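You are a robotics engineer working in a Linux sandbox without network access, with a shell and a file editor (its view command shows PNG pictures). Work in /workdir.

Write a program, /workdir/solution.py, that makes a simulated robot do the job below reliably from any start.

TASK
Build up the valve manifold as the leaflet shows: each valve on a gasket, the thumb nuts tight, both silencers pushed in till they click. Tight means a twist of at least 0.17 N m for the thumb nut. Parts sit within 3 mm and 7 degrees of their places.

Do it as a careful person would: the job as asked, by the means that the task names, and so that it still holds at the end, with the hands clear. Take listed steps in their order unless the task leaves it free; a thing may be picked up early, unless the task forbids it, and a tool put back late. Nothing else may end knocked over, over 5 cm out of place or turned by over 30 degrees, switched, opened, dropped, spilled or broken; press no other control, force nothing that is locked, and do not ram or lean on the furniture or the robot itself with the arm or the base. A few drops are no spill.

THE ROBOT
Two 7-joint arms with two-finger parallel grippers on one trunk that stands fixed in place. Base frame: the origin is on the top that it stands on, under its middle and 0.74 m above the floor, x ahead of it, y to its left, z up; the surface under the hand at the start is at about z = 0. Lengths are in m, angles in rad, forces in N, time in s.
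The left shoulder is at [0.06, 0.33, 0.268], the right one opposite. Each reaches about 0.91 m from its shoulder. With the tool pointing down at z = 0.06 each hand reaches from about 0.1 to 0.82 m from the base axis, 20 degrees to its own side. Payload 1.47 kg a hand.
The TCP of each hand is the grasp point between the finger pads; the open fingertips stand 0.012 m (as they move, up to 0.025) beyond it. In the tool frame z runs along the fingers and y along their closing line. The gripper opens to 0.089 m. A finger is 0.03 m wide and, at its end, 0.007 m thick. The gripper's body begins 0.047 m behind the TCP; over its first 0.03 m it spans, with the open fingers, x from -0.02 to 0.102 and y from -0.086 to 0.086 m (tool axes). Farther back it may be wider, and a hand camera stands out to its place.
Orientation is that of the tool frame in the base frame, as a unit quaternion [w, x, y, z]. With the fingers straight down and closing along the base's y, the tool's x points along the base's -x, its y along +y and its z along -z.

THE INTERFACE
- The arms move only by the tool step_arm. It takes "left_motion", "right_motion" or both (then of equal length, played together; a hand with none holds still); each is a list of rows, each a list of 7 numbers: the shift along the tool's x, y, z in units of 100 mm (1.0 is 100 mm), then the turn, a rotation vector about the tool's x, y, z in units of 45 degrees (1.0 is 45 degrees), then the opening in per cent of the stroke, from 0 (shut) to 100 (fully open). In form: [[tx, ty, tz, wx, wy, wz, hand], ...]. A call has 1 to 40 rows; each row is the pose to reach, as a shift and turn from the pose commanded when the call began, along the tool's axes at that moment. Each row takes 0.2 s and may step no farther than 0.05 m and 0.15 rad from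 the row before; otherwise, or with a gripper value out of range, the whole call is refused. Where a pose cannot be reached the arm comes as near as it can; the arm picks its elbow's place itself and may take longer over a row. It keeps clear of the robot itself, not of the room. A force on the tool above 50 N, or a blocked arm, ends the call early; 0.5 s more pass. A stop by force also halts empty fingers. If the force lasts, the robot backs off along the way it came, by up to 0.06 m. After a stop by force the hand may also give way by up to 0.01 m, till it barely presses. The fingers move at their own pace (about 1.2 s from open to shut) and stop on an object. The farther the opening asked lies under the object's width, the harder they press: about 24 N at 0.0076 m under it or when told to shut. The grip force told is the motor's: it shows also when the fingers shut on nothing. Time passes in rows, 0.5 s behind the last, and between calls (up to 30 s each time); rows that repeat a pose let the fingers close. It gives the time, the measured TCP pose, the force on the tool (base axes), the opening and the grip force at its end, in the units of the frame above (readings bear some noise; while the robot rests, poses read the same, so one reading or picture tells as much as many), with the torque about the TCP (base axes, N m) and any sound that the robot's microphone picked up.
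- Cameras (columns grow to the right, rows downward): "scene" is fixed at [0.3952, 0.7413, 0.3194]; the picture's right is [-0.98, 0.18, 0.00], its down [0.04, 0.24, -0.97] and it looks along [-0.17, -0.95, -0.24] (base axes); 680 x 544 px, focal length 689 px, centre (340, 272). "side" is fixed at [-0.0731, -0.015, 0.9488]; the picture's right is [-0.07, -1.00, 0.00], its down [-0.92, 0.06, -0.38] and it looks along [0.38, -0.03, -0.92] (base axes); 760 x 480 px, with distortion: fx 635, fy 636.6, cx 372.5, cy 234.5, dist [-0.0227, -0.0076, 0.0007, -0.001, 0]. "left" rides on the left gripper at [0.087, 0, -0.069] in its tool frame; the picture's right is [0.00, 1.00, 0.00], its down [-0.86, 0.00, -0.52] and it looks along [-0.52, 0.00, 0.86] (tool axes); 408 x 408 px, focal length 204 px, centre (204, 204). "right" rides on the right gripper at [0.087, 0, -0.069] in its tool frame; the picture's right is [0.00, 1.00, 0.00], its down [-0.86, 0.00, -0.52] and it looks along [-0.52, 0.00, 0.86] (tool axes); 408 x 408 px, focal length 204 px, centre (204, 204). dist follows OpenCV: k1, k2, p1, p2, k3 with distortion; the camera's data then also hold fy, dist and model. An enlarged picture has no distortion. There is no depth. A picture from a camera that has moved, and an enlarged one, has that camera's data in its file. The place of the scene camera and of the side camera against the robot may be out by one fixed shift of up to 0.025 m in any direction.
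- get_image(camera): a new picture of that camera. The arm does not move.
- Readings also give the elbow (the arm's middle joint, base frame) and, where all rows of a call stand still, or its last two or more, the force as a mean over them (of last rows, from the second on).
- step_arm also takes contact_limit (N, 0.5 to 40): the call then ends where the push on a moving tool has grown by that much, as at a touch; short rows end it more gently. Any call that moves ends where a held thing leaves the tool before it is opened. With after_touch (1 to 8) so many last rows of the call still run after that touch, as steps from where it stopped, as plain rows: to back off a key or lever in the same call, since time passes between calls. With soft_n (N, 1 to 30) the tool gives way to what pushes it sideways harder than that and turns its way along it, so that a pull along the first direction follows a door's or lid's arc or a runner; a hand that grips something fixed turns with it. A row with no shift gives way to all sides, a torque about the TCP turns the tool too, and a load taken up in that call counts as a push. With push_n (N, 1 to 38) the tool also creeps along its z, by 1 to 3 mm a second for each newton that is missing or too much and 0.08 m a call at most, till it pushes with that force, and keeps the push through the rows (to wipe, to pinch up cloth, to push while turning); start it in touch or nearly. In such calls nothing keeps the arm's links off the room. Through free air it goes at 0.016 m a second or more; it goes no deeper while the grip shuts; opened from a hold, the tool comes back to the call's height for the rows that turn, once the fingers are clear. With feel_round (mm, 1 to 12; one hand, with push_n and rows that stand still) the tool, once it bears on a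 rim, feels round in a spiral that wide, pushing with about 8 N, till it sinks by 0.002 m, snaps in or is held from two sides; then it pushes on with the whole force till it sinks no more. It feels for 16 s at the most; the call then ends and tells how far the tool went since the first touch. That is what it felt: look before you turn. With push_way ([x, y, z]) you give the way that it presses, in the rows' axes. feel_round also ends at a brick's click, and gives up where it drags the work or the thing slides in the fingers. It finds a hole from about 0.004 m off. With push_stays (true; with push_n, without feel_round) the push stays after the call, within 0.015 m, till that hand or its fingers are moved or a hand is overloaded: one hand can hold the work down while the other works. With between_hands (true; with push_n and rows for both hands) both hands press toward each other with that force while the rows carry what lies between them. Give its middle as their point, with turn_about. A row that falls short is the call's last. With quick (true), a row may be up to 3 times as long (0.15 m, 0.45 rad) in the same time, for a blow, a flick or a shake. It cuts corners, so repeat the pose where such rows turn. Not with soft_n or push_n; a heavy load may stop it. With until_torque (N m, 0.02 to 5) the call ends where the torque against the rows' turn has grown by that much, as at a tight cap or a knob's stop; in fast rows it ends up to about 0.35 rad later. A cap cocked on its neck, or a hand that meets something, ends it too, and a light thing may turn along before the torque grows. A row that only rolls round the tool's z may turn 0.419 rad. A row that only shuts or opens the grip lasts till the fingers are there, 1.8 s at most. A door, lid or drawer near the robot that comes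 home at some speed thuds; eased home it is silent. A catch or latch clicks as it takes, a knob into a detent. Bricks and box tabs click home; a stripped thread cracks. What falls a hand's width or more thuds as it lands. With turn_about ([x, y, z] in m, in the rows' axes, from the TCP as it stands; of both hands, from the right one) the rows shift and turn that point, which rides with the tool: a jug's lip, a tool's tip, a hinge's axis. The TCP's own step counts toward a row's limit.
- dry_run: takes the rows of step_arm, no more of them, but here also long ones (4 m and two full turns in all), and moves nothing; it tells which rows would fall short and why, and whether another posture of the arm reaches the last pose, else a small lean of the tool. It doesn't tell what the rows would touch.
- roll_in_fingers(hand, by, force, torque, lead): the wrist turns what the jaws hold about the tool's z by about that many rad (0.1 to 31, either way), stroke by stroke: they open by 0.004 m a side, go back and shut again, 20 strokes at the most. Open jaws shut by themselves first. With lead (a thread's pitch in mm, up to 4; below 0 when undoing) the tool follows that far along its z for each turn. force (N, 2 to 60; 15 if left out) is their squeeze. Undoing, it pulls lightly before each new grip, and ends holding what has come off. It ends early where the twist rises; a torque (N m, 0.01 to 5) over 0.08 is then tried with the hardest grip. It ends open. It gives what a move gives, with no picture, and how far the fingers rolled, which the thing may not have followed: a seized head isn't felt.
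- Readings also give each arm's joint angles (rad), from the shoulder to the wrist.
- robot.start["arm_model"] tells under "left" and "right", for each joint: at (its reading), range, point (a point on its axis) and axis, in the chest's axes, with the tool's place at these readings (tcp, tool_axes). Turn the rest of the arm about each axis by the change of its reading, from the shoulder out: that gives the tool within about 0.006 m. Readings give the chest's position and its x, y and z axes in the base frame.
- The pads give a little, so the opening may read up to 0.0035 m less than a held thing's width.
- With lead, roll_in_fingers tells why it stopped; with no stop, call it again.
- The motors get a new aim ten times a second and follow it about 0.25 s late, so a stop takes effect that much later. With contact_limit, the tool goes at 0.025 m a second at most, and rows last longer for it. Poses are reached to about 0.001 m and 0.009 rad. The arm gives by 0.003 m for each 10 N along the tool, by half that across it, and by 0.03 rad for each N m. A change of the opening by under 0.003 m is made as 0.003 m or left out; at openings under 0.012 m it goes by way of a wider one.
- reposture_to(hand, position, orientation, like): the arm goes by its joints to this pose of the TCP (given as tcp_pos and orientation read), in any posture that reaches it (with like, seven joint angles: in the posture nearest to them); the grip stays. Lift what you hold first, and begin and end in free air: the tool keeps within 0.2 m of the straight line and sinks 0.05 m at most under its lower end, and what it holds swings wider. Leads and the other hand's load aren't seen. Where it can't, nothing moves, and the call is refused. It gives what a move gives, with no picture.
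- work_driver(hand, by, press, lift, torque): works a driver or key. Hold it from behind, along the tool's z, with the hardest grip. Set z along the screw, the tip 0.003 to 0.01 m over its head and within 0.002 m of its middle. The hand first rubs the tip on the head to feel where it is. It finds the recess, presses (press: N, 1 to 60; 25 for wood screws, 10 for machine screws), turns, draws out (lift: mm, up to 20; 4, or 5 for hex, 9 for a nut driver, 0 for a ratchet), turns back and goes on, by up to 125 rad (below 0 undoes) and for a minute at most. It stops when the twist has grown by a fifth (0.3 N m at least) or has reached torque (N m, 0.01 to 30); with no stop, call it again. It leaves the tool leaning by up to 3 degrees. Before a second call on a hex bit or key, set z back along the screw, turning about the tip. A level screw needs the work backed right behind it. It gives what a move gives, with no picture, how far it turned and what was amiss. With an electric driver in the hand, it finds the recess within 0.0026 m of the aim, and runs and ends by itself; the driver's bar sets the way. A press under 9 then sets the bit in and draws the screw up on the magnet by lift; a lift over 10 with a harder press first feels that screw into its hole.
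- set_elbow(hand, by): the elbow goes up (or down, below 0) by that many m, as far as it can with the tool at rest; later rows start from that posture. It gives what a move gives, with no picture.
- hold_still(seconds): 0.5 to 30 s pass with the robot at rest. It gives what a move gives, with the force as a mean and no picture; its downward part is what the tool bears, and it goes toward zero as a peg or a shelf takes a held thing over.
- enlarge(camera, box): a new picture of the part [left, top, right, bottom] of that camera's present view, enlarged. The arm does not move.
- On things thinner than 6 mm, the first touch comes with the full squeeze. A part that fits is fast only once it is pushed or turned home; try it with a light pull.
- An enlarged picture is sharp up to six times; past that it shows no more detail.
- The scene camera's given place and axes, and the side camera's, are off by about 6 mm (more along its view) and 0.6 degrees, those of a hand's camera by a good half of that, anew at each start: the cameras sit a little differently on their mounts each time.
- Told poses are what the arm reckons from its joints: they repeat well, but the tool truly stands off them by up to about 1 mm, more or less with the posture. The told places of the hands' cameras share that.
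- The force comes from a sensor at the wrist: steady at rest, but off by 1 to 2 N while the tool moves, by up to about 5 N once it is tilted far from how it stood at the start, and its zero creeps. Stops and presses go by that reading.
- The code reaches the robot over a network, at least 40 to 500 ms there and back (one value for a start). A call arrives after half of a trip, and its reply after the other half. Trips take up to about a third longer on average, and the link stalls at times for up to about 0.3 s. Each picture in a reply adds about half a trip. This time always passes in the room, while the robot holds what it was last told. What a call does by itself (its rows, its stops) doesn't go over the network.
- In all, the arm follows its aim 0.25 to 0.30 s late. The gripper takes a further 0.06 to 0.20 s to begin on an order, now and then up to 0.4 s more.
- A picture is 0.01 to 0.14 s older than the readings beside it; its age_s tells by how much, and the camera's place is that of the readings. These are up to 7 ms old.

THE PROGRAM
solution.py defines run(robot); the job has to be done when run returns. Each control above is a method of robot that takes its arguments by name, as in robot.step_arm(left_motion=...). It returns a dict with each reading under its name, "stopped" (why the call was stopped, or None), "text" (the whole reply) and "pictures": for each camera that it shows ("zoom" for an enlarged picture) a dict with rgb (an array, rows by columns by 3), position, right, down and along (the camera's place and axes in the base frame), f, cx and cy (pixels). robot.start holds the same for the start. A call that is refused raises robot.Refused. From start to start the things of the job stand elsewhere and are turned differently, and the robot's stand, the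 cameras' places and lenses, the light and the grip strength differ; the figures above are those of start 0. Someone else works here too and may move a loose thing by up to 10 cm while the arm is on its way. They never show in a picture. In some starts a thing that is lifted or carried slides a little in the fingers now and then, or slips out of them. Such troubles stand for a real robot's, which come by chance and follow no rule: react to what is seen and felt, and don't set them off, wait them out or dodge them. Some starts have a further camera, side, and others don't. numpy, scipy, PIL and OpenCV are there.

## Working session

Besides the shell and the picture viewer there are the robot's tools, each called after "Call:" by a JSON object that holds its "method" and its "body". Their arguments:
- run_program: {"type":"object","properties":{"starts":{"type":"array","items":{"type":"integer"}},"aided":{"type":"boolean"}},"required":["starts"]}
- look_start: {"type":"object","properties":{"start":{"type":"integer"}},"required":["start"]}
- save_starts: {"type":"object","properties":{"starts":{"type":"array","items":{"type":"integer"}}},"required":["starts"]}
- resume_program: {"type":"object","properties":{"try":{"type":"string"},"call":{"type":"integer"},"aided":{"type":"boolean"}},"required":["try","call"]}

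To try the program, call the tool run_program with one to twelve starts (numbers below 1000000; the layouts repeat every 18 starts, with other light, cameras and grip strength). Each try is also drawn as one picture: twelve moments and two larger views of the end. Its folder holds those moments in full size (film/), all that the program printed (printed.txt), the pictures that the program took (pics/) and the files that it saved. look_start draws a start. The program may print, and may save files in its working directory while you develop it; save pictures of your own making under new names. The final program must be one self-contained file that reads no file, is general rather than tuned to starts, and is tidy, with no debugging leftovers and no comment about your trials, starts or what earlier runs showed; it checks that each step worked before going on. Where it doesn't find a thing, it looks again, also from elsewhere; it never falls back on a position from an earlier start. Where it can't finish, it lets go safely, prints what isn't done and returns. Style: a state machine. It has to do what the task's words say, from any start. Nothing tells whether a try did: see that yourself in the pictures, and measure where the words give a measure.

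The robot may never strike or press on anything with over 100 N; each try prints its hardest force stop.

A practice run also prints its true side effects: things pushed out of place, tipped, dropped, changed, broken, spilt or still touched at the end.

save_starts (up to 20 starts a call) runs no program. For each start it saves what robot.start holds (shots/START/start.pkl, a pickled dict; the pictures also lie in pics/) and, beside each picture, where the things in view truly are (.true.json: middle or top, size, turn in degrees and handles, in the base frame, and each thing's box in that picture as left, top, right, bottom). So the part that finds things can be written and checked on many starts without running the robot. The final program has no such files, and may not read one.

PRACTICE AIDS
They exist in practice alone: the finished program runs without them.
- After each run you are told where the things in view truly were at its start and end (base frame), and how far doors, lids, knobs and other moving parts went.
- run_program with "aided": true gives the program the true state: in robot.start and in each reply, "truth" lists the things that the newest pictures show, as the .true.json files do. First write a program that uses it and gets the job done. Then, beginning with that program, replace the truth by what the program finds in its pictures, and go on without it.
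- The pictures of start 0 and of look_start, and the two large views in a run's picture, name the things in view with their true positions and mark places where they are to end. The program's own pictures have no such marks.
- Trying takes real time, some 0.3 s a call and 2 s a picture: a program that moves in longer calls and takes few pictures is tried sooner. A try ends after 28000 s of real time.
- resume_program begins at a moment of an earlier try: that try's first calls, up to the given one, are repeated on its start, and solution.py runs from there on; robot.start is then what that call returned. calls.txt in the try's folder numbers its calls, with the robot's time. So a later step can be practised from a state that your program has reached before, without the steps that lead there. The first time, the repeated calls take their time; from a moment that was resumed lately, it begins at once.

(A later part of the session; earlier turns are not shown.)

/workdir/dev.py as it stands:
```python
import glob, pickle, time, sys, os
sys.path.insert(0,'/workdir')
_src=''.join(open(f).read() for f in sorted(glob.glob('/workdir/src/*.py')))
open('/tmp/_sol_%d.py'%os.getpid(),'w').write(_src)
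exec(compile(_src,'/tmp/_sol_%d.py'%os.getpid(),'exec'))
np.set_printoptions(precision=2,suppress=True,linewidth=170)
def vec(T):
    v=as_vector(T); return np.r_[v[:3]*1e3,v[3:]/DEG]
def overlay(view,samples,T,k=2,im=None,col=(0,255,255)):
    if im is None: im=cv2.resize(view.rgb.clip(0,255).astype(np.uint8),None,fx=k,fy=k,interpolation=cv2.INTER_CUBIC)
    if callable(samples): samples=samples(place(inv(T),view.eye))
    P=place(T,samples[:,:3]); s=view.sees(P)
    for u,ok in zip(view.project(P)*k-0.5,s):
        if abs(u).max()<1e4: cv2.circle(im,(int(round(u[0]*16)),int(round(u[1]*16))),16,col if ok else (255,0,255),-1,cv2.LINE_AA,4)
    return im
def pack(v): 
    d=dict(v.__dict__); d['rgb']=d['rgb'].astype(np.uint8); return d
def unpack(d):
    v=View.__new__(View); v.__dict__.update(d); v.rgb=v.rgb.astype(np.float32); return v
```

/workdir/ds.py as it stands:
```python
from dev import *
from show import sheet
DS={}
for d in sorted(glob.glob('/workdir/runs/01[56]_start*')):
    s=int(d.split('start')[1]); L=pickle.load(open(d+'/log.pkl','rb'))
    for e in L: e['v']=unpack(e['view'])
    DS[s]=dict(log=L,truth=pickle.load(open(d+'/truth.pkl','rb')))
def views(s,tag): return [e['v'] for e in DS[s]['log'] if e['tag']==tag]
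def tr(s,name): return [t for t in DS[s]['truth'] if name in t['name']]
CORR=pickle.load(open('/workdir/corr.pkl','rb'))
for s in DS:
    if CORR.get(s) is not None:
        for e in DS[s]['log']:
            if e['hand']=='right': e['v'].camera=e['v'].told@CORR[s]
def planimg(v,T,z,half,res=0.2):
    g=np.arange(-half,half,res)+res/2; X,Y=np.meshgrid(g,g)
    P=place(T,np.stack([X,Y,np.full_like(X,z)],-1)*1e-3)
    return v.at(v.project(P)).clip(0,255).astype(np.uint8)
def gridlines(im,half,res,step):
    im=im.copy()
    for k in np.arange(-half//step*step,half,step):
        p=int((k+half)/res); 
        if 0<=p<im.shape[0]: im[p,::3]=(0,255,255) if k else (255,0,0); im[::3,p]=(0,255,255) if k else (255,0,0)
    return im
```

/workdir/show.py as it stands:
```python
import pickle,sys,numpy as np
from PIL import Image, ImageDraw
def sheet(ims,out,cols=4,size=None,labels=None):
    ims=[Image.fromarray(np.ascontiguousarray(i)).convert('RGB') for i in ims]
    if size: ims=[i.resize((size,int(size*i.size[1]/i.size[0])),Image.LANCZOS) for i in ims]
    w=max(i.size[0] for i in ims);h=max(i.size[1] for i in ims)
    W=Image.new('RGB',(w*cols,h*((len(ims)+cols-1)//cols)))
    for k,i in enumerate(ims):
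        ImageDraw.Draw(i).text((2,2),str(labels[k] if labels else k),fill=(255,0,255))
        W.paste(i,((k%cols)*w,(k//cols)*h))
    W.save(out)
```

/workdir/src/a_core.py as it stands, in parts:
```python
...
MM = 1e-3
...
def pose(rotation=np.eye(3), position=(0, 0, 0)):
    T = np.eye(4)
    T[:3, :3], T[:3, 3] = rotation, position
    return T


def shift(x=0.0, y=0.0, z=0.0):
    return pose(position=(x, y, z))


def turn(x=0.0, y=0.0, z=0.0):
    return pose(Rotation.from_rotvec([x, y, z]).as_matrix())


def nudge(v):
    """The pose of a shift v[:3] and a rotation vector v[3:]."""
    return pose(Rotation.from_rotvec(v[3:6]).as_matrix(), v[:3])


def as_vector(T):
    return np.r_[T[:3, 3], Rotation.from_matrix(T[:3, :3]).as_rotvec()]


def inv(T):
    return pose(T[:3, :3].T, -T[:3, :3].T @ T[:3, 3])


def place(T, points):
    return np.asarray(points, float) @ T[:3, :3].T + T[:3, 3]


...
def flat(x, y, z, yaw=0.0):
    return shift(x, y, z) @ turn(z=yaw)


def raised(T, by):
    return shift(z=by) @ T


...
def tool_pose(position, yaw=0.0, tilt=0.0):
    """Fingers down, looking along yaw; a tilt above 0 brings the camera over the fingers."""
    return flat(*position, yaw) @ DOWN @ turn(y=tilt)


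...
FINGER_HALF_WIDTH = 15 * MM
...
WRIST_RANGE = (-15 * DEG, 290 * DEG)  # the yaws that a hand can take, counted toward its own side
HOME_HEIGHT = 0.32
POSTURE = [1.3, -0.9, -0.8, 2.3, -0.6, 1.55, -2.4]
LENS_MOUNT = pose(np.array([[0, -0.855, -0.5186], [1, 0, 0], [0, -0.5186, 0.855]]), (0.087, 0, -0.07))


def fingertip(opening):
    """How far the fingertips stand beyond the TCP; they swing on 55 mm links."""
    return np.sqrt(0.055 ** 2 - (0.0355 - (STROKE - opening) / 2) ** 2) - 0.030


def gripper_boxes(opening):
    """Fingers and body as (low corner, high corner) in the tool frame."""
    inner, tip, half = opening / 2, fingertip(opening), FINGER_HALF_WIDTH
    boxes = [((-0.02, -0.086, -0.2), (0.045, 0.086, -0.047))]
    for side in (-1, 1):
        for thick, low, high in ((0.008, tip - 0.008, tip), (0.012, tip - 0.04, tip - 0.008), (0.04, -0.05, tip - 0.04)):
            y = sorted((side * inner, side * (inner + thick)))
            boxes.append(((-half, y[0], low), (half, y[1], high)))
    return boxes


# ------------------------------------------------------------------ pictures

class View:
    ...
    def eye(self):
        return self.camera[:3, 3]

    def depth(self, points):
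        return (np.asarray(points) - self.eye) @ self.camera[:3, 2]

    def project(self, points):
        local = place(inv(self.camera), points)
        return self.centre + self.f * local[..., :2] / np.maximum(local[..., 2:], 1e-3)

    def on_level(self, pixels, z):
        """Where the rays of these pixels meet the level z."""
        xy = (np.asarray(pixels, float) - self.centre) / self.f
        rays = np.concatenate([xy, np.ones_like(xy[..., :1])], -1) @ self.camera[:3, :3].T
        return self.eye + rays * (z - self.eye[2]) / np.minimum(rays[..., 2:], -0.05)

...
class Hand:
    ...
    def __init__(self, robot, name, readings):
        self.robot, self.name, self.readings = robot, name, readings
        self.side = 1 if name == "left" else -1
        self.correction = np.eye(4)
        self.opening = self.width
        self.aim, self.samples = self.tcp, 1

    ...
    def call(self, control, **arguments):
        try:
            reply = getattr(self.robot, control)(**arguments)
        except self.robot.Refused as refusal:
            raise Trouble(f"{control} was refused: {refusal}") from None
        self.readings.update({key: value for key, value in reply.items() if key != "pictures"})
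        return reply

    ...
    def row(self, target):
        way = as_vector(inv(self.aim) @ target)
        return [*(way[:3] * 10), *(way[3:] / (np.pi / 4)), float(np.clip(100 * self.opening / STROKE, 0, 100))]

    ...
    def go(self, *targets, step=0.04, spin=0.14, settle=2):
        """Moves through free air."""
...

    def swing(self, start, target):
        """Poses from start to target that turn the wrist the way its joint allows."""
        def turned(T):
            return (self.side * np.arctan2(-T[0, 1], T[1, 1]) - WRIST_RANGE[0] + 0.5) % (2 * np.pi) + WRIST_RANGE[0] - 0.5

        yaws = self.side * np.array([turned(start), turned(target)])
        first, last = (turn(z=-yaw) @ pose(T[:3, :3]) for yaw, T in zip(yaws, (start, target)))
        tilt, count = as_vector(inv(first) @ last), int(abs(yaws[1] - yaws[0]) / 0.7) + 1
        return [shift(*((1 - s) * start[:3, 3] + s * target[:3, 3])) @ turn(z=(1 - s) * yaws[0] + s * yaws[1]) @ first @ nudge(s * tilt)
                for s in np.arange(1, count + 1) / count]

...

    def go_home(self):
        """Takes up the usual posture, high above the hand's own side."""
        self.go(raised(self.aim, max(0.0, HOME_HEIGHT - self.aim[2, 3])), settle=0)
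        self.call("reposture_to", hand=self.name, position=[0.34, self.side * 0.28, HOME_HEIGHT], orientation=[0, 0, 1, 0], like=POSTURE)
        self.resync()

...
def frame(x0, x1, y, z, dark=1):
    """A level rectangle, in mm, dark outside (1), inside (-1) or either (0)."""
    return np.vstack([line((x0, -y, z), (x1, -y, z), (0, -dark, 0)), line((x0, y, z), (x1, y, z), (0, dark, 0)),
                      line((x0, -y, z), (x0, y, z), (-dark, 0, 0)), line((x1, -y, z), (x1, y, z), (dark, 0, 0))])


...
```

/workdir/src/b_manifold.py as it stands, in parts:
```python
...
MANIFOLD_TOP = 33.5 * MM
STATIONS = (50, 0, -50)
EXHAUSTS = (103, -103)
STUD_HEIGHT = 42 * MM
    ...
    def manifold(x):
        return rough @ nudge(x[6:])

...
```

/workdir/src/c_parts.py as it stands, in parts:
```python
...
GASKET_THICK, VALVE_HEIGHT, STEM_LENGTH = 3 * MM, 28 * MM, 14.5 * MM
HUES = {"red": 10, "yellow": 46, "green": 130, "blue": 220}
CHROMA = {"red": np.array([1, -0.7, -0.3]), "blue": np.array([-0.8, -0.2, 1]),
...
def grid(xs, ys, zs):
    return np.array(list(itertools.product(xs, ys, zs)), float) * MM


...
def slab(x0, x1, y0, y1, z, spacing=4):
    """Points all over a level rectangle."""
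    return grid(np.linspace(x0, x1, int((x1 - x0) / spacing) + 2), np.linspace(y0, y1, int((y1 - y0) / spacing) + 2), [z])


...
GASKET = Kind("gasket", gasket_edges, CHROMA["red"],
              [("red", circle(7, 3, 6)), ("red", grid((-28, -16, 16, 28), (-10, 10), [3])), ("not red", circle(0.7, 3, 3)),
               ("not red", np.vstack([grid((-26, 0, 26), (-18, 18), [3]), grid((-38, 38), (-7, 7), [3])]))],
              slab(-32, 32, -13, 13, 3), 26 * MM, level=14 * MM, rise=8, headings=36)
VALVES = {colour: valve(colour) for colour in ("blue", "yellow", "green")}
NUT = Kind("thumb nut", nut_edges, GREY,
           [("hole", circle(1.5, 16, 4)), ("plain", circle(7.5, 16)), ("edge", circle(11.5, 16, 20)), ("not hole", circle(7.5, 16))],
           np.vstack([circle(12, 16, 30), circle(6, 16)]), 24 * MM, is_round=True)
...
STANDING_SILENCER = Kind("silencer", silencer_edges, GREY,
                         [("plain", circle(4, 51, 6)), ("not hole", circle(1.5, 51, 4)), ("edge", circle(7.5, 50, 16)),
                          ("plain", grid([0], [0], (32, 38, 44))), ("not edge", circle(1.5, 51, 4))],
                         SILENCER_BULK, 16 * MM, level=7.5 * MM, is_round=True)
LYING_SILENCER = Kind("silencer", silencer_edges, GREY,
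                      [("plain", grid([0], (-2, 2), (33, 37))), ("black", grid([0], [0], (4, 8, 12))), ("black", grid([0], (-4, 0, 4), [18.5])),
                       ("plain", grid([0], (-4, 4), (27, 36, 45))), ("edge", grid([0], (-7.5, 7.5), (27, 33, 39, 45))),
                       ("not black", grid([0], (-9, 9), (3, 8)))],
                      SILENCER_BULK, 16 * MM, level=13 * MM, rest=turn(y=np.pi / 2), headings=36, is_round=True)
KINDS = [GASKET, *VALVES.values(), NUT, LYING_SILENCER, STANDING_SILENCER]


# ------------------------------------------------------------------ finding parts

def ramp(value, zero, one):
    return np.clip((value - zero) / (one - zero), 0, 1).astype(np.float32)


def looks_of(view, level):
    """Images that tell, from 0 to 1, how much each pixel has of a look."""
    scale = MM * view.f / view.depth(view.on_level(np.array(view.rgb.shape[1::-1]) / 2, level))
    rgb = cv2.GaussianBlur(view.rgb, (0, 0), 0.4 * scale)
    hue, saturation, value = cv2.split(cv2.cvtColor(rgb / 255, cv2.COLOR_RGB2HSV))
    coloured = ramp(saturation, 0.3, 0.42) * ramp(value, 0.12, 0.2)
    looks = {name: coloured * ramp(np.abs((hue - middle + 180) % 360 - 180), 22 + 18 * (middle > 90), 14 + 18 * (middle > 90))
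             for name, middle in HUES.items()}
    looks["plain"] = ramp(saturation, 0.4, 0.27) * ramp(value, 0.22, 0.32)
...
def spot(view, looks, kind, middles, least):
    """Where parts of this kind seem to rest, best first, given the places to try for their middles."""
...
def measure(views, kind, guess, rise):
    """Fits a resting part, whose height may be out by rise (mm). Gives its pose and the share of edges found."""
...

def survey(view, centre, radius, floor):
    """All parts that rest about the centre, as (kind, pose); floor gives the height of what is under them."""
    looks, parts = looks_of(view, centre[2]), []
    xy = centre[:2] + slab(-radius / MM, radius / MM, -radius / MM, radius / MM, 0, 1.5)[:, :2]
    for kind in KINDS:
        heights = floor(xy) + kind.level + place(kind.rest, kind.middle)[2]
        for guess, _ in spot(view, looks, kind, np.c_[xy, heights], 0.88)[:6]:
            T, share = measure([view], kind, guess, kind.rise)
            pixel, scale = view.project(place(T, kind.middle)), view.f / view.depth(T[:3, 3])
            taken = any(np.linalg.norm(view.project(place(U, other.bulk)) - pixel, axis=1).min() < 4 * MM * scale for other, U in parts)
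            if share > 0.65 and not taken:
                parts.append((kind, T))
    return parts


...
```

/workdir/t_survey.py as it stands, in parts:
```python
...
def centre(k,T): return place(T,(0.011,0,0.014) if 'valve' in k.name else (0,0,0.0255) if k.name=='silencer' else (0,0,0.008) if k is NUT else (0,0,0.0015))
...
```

View /workdir/v/port.png

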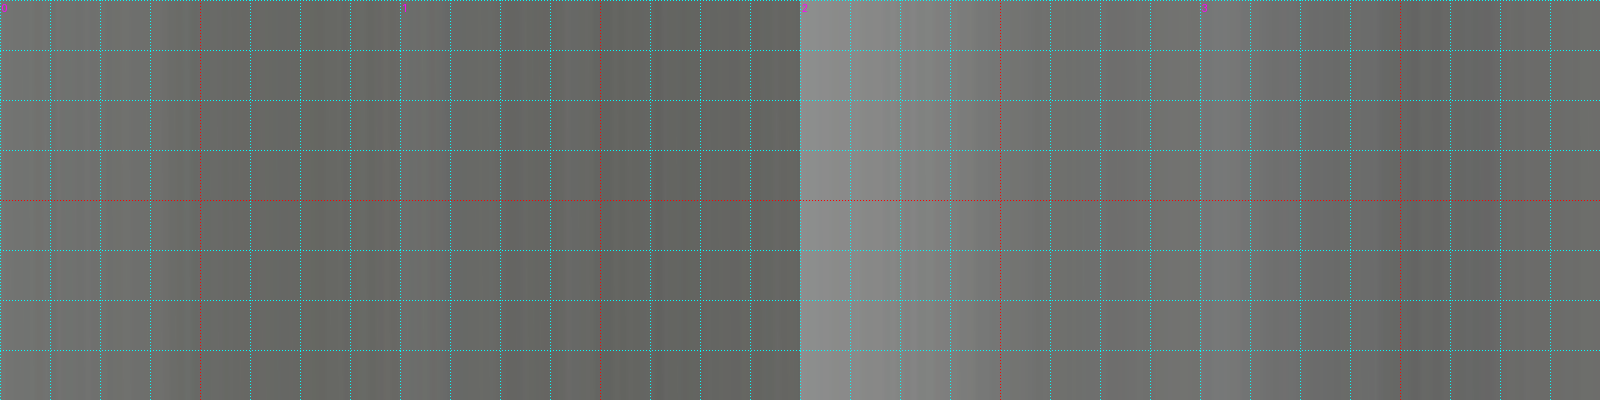

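```bash
cd /workdir && python3 - <<'EOF'
import re
s=open('src/a_core.py').read()
s=s.replace('''HOME_HEIGHT = 0.32
''','''HOME_HEIGHT = 0.32
CLEAR_HEIGHT = 0.1  # above all that stands on the manifold and in the trays
''')
s=s.replace('''def fingertip(opening):''','''def looking_at(point, distance, yaw, tilt):
    """The tool pose whose camera looks straight at the point."""
    T = tool_pose((0, 0, 0), yaw, tilt)
    return shift(*(point - place(T @ LENS_MOUNT, (0, 0, distance)))) @ T


def fingertip(opening):''')
s=s.replace('''    """Fingers and body as (low corner, high corner) in the tool frame."""
    inner, tip, half = opening / 2, fingertip(opening), FINGER_HALF_WIDTH
    boxes = [((-0.02, -0.086, -0.2), (0.045, 0.086, -0.047))]
''','''    """Body and fingers as (low corner, high corner) in the tool frame."""
    inner, tip, half = opening / 2, fingertip(opening), FINGER_HALF_WIDTH
    boxes = [((-0.02, -0.086, -0.2), (0.045, 0.086, -0.047))]
''')
s=s.replace('''# ------------------------------------------------------------------ pictures
''','''CAMERA_AND_WRIST = [((0, -0.04, -0.15), (0.11, 0.04, -0.043)), ((-0.06, -0.06, -0.32), (0.06, 0.06, -0.1))]


def hull(opening):
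    """The corners of everything that moves with the tool."""
    return np.array([corner for box in gripper_boxes(opening) + CAMERA_AND_WRIST for corner in itertools.product(*zip(*box))])


# ------------------------------------------------------------------ pictures
''')
s=s.replace('''        self.correction = np.eye(4)
        self.opening = self.width
''','''        self.correction = np.eye(4)   # of the camera's told place
        self.manifold = None          # as this hand's camera and joints measure it
        self.load = None              # the part in the fingers, with its pose in the tool frame
        self.opening = self.width
''')
a=s.index('    def swing(self'); b=s.index('    def go_home')
s=s[:a]+'''    def winding(self, T):
        """The yaw of the pose, counted toward the hand's own side and within the wrist's range."""
        return (self.side * np.arctan2(-T[0, 1], T[1, 1]) - WRIST_RANGE[0] + 0.5) % (2 * np.pi) + WRIST_RANGE[0] - 0.5

    def route(self, target, start=None):
        """Poses that lead up, across above all parts, and down to the target; the wrist turns the way its joint allows."""
        start = self.aim if start is None else start
        bulk = np.vstack([hull(self.opening)] + ([self.load.points] if self.load else []))
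        yaws = self.side * np.array([self.winding(start), self.winding(target)])
        first, last = (turn(z=-yaw) @ pose(T[:3, :3]) for yaw, T in zip(yaws, (start, target)))
        tilt = as_vector(inv(first) @ last)
        way = [shift(*((1 - s) * start[:3, 3] + s * target[:3, 3])) @ turn(z=(1 - s) * yaws[0] + s * yaws[1]) @ first @ nudge(s * tilt)
               for s in np.linspace(0, 1, int(max(abs(yaws[1] - yaws[0]), np.linalg.norm(tilt)) / 0.7) + 2)]
        return [raised(T, max(0.0, CLEAR_HEIGHT - place(T, bulk)[:, 2].min())) for T in way] + [target]

    def reaches(self, poses):
        rows = [self.row(T) for T in poses]
        return "fall short" not in self.call("dry_run", **{f"{self.name}_motion": rows})["text"]

    def travel(self, target, **options):
        self.go(*self.route(target), **options)

'''+s[b:]
open('src/a_core.py','w').write(s)
s=open('src/b_manifold.py').read()
s=s.replace("EXHAUSTS = (103, -103)","EXHAUSTS = (104, -104)")
open('src/b_manifold.py','w').write(s)

s=open('src/c_parts.py').read()
s=s.replace('''KINDS = [GASKET, *VALVES.values(), NUT, LYING_SILENCER, STANDING_SILENCER]
''','''KINDS = [GASKET, *VALVES.values(), NUT, LYING_SILENCER, STANDING_SILENCER]


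@dataclass(eq=False)
class Part:
    kind: Kind
    pose: np.ndarray
    view: View = None  # in which it was found

    @property
    def points(self):
        return place(self.pose, self.kind.bulk)

    @property
    def middle(self):
        return place(self.pose, self.kind.middle)
''')
a=s.index('def survey(')
s=s[:a]+'''def survey(view, looks, centre, radius, floor):
    """All parts that rest about the centre; floor gives the height of what is under them."""
    parts = []
    xy = centre[:2] + slab(-radius / MM, radius / MM, -radius / MM, radius / MM, 0, 1.5)[:, :2]
    for kind in KINDS:
        heights = floor(xy) + kind.level + place(kind.rest, kind.middle)[2]
        for guess, score in spot(view, looks, kind, np.c_[xy, heights], 0.88)[:6]:
            T, share = measure([view], kind, guess, kind.rise)
            pixel, scale = view.project(place(T, kind.middle)), view.f / view.depth(T[:3, 3])
            taken = any(np.linalg.norm(view.project(part.points) - pixel, axis=1).min() < 4 * MM * scale for part in parts)
            least = 0.77 if kind is STANDING_SILENCER else 0.4 if score > 0.96 else 0.65
            if share > least and not taken:
                parts.append(Part(kind, T, view))
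    return parts


def confirm(part, near):
    """Seeks the part in a near view along the ray of the view that found it and fits it to both. Gives its pose or None."""
    far, middle = part.view, part.middle
    ray = far.on_level(far.project(middle), middle[2] + np.arange(-18, 36, 1.5)[:, None] * MM)
    places = (ray[:, None] + grid((-1.5, 0, 1.5), (-1.5, 0, 1.5), [0])).reshape(-1, 3)
    for T, _ in spot(near, looks_of(near, middle[2]), part.kind, places, 0.8)[:1]:
        T, share = measure([far, near], part.kind, T, 4)
        if share > 0.55:
            return T
    return None


def blobs(mask):
    """The outlines of the mask's patches, largest first."""
    outlines = cv2.findContours(mask.astype(np.uint8), cv2.RETR_EXTERNAL, cv2.CHAIN_APPROX_NONE)[0]
    return sorted((outline[:, 0] for outline in outlines), key=cv2.contourArea, reverse=True)


def find_tray(view, looks):
    """The pose of the yellow tray, if all of it is in the view."""
    for outline in blobs(looks["yellow"] > 0.5)[:1]:
        rim = view.on_level(outline + 0.5, TRAY_RIM)[:, :2]
        corners = cv2.boxPoints(cv2.minAreaRect(rim.astype(np.float32)))
        short, long = sorted(corners[1:3] - corners[:2], key=np.linalg.norm)
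        if np.allclose([np.linalg.norm(short), np.linalg.norm(long)], 2 * TRAY_HALF, atol=8 * MM):
            return flat(*corners.mean(0), 0, np.arctan(short[1] / short[0]))
    return None


def read_leaflet(view, manifold):
    """The valves' colours from left to right, from the largest drawing that has all three in a row, or None."""
    looks, found = looks_of(view, 0.03), []
    for colour in VALVES:
        drawn = [(colour, view.on_level(outline.mean(0), 0.03), cv2.contourArea(outline)) for outline in blobs(looks[colour] > 0.5)]
        found.append([blob for blob in drawn if blob[1][0] > manifold[0, 3] + 0.12 and blob[2] > 20][:5])
    for triple in sorted(itertools.product(*found), key=lambda triple: -min(blob[2] for blob in triple)):
        colours, (left, middle, right), _ = zip(*sorted(triple, key=lambda blob: -blob[1][1]))
        span = left - right
        if 0.02 < span[1] < 0.09 and abs(span[0]) < 0.6 * span[1] and np.linalg.norm((left + right) / 2 - middle) < 0.2 * span[1]:
            return colours
    return None
'''
s=s.replace('''HUES = {''','''TRAY_HALF, TRAY_FLOOR, TRAY_RIM = np.array([74.5, 92]) * MM, 5 * MM, 12 * MM
HUES = {''')
open('src/c_parts.py','w').write(s)
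EOF
cat > t_survey2.py <<'EOF'
from ds import *
for s in DS:
    m=tr(s,'manifold')[0]['centre']; M=flat(m[0],m[1],MANIFOLD_TOP)
    print(s,read_leaflet(views(s,'leaflet')[0],M))
    for tag in('yellow','grey'):
        v=views(s,tag)[0]; c=v.on_level([204,204],0.01); t=time.time(); lk=looks_of(v,0.01)
        parts=survey(v,lk,c,0.14,lambda xy:np.zeros(len(xy))); t=time.time()-t
        T=find_tray(v,lk)
        print('  ',tag,round(t,1),len(parts),[p.kind.name[:3] for p in parts],None if T is None else (vec(T),[(x['centre'],x.get('turn_deg',x.get('yaw_deg'))) for x in tr(s,'yellow parts')]))
print(tr(s,'yellow parts'))
EOF
python3 t_survey2.py
```

```text
19 ('blue', 'yellow', 'green')
   yellow 0.8 5 ['thu', 'thu', 'thu', 'sil', 'sil'] (array([ 301.89, -399.02,    0.  ,    0.  ,    0.  ,    2.69]), [([0.302, -0.4, 0.011], None)])
   grey 1.0 6 ['gas', 'gas', 'gas', 'blu', 'yel', 'gre'] None
20 ('blue', 'yellow', 'green')
   yellow 0.8 5 ['thu', 'thu', 'thu', 'sil', 'sil'] (array([ 306.35, -197.2 ,    0.  ,    0.  ,    0.  ,    0.13]), [([0.303, -0.202, 0.011], None)])
   grey 0.9 6 ['gas', 'gas', 'gas', 'blu', 'yel', 'gre'] None
21 ('blue', 'yellow', 'green')
   yellow 0.8 5 ['thu', 'thu', 'thu', 'sil', 'sil'] (array([ 252.93, -245.39,    0.  ,    0.  ,    0.  ,   -1.1 ]), [([0.254, -0.248, 0.011], None)])
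   grey 1.0 6 ['gas', 'gas', 'gas', 'blu', 'yel', 'gre'] None
22 ('blue', 'yellow', 'green')
   yellow 0.7 5 ['thu', 'thu', 'thu', 'sil', 'sil'] (array([ 304.64, -301.89,    0.  ,    0.  ,    0.  ,   -0.22]), [([0.303, -0.302, 0.011], None)])
   grey 0.9 6 ['gas', 'gas', 'gas', 'blu', 'yel', 'gre'] None
23 ('blue', 'yellow', 'green')
   yellow 0.7 5 ['thu', 'thu', 'thu', 'sil', 'sil'] (array([ 293.03, -252.76,    0.  ,    0.  ,    0.  ,    3.27]), [([0.293, -0.252, 0.011], None)])
   grey 1.0 6 ['gas', 'gas', 'gas', 'blu', 'yel', 'gre'] None
24 ('blue', 'yellow', 'green')
   yellow 0.7 5 ['thu', 'thu', 'thu', 'sil', 'sil'] (array([ 303.65, -251.38,    0.  ,    0.  ,    0.  ,   -0.  ]), [([0.303, -0.252, 0.011], None)])
   grey 1.0 6 ['gas', 'gas', 'gas', 'blu', 'yel', 'gre'] None
25 ('blue', 'yellow', 'green')
   yellow 0.7 5 ['thu', 'thu', 'thu', 'sil', 'sil'] (array([ 304.02, -302.21,    0.  ,    0.  ,    0.  ,    0.2 ]), [([0.303, -0.302, 0.011], None)])
   grey 1.0 6 ['gas', 'gas', 'gas', 'blu', 'yel', 'gre'] None
26 ('blue', 'yellow', 'green')
   yellow 0.7 5 ['thu', 'thu', 'thu', 'sil', 'sil'] (array([ 257.26, -309.88,    0.  ,    0.  ,    0.  ,    5.52]), [([0.258, -0.31, 0.011], None)])
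   grey 1.0 6 ['gas', 'gas', 'gas', 'blu', 'yel', 'gre'] None
27 ('blue', 'yellow', 'green')
   yellow 0.7 5 ['thu', 'thu', 'thu', 'sil', 'sil'] (array([ 304.08, -301.14,    0.  ,    0.  ,    0.  ,    0.14]), [([0.303, -0.302, 0.011], None)])
   grey 1.0 6 ['gas', 'gas', 'gas', 'blu', 'yel', 'gre'] None
28 ('blue', 'yellow', 'green')
   yellow 0.8 5 ['thu', 'thu', 'thu', 'sil', 'sil'] (array([ 303.  , -202.28,    0.  ,    0.  ,    0.  ,    0.12]), [([0.303, -0.202, 0.011], None)])
   grey 1.0 6 ['gas', 'gas', 'gas', 'blu', 'yel', 'gre'] None
29 ('blue', 'yellow', 'green')
   yellow 0.7 5 ['thu', 'thu', 'thu', 'sil', 'sil'] (array([ 303.26, -402.25,    0.  ,    0.  ,    0.  ,    0.09]), [([0.303, -0.402, 0.011], None)])
   grey 1.0 6 ['gas', 'gas', 'gas', 'blu', 'yel', 'gre'] None
[{'name': 'yellow parts tray', 'centre': [0.303, -0.402, 0.011], 'size': [0.185, 0.15, 0.022], 'yaw': -90.0, 'tilt': 0, 'foot_top_z': [0.0, 0.022]}]
```

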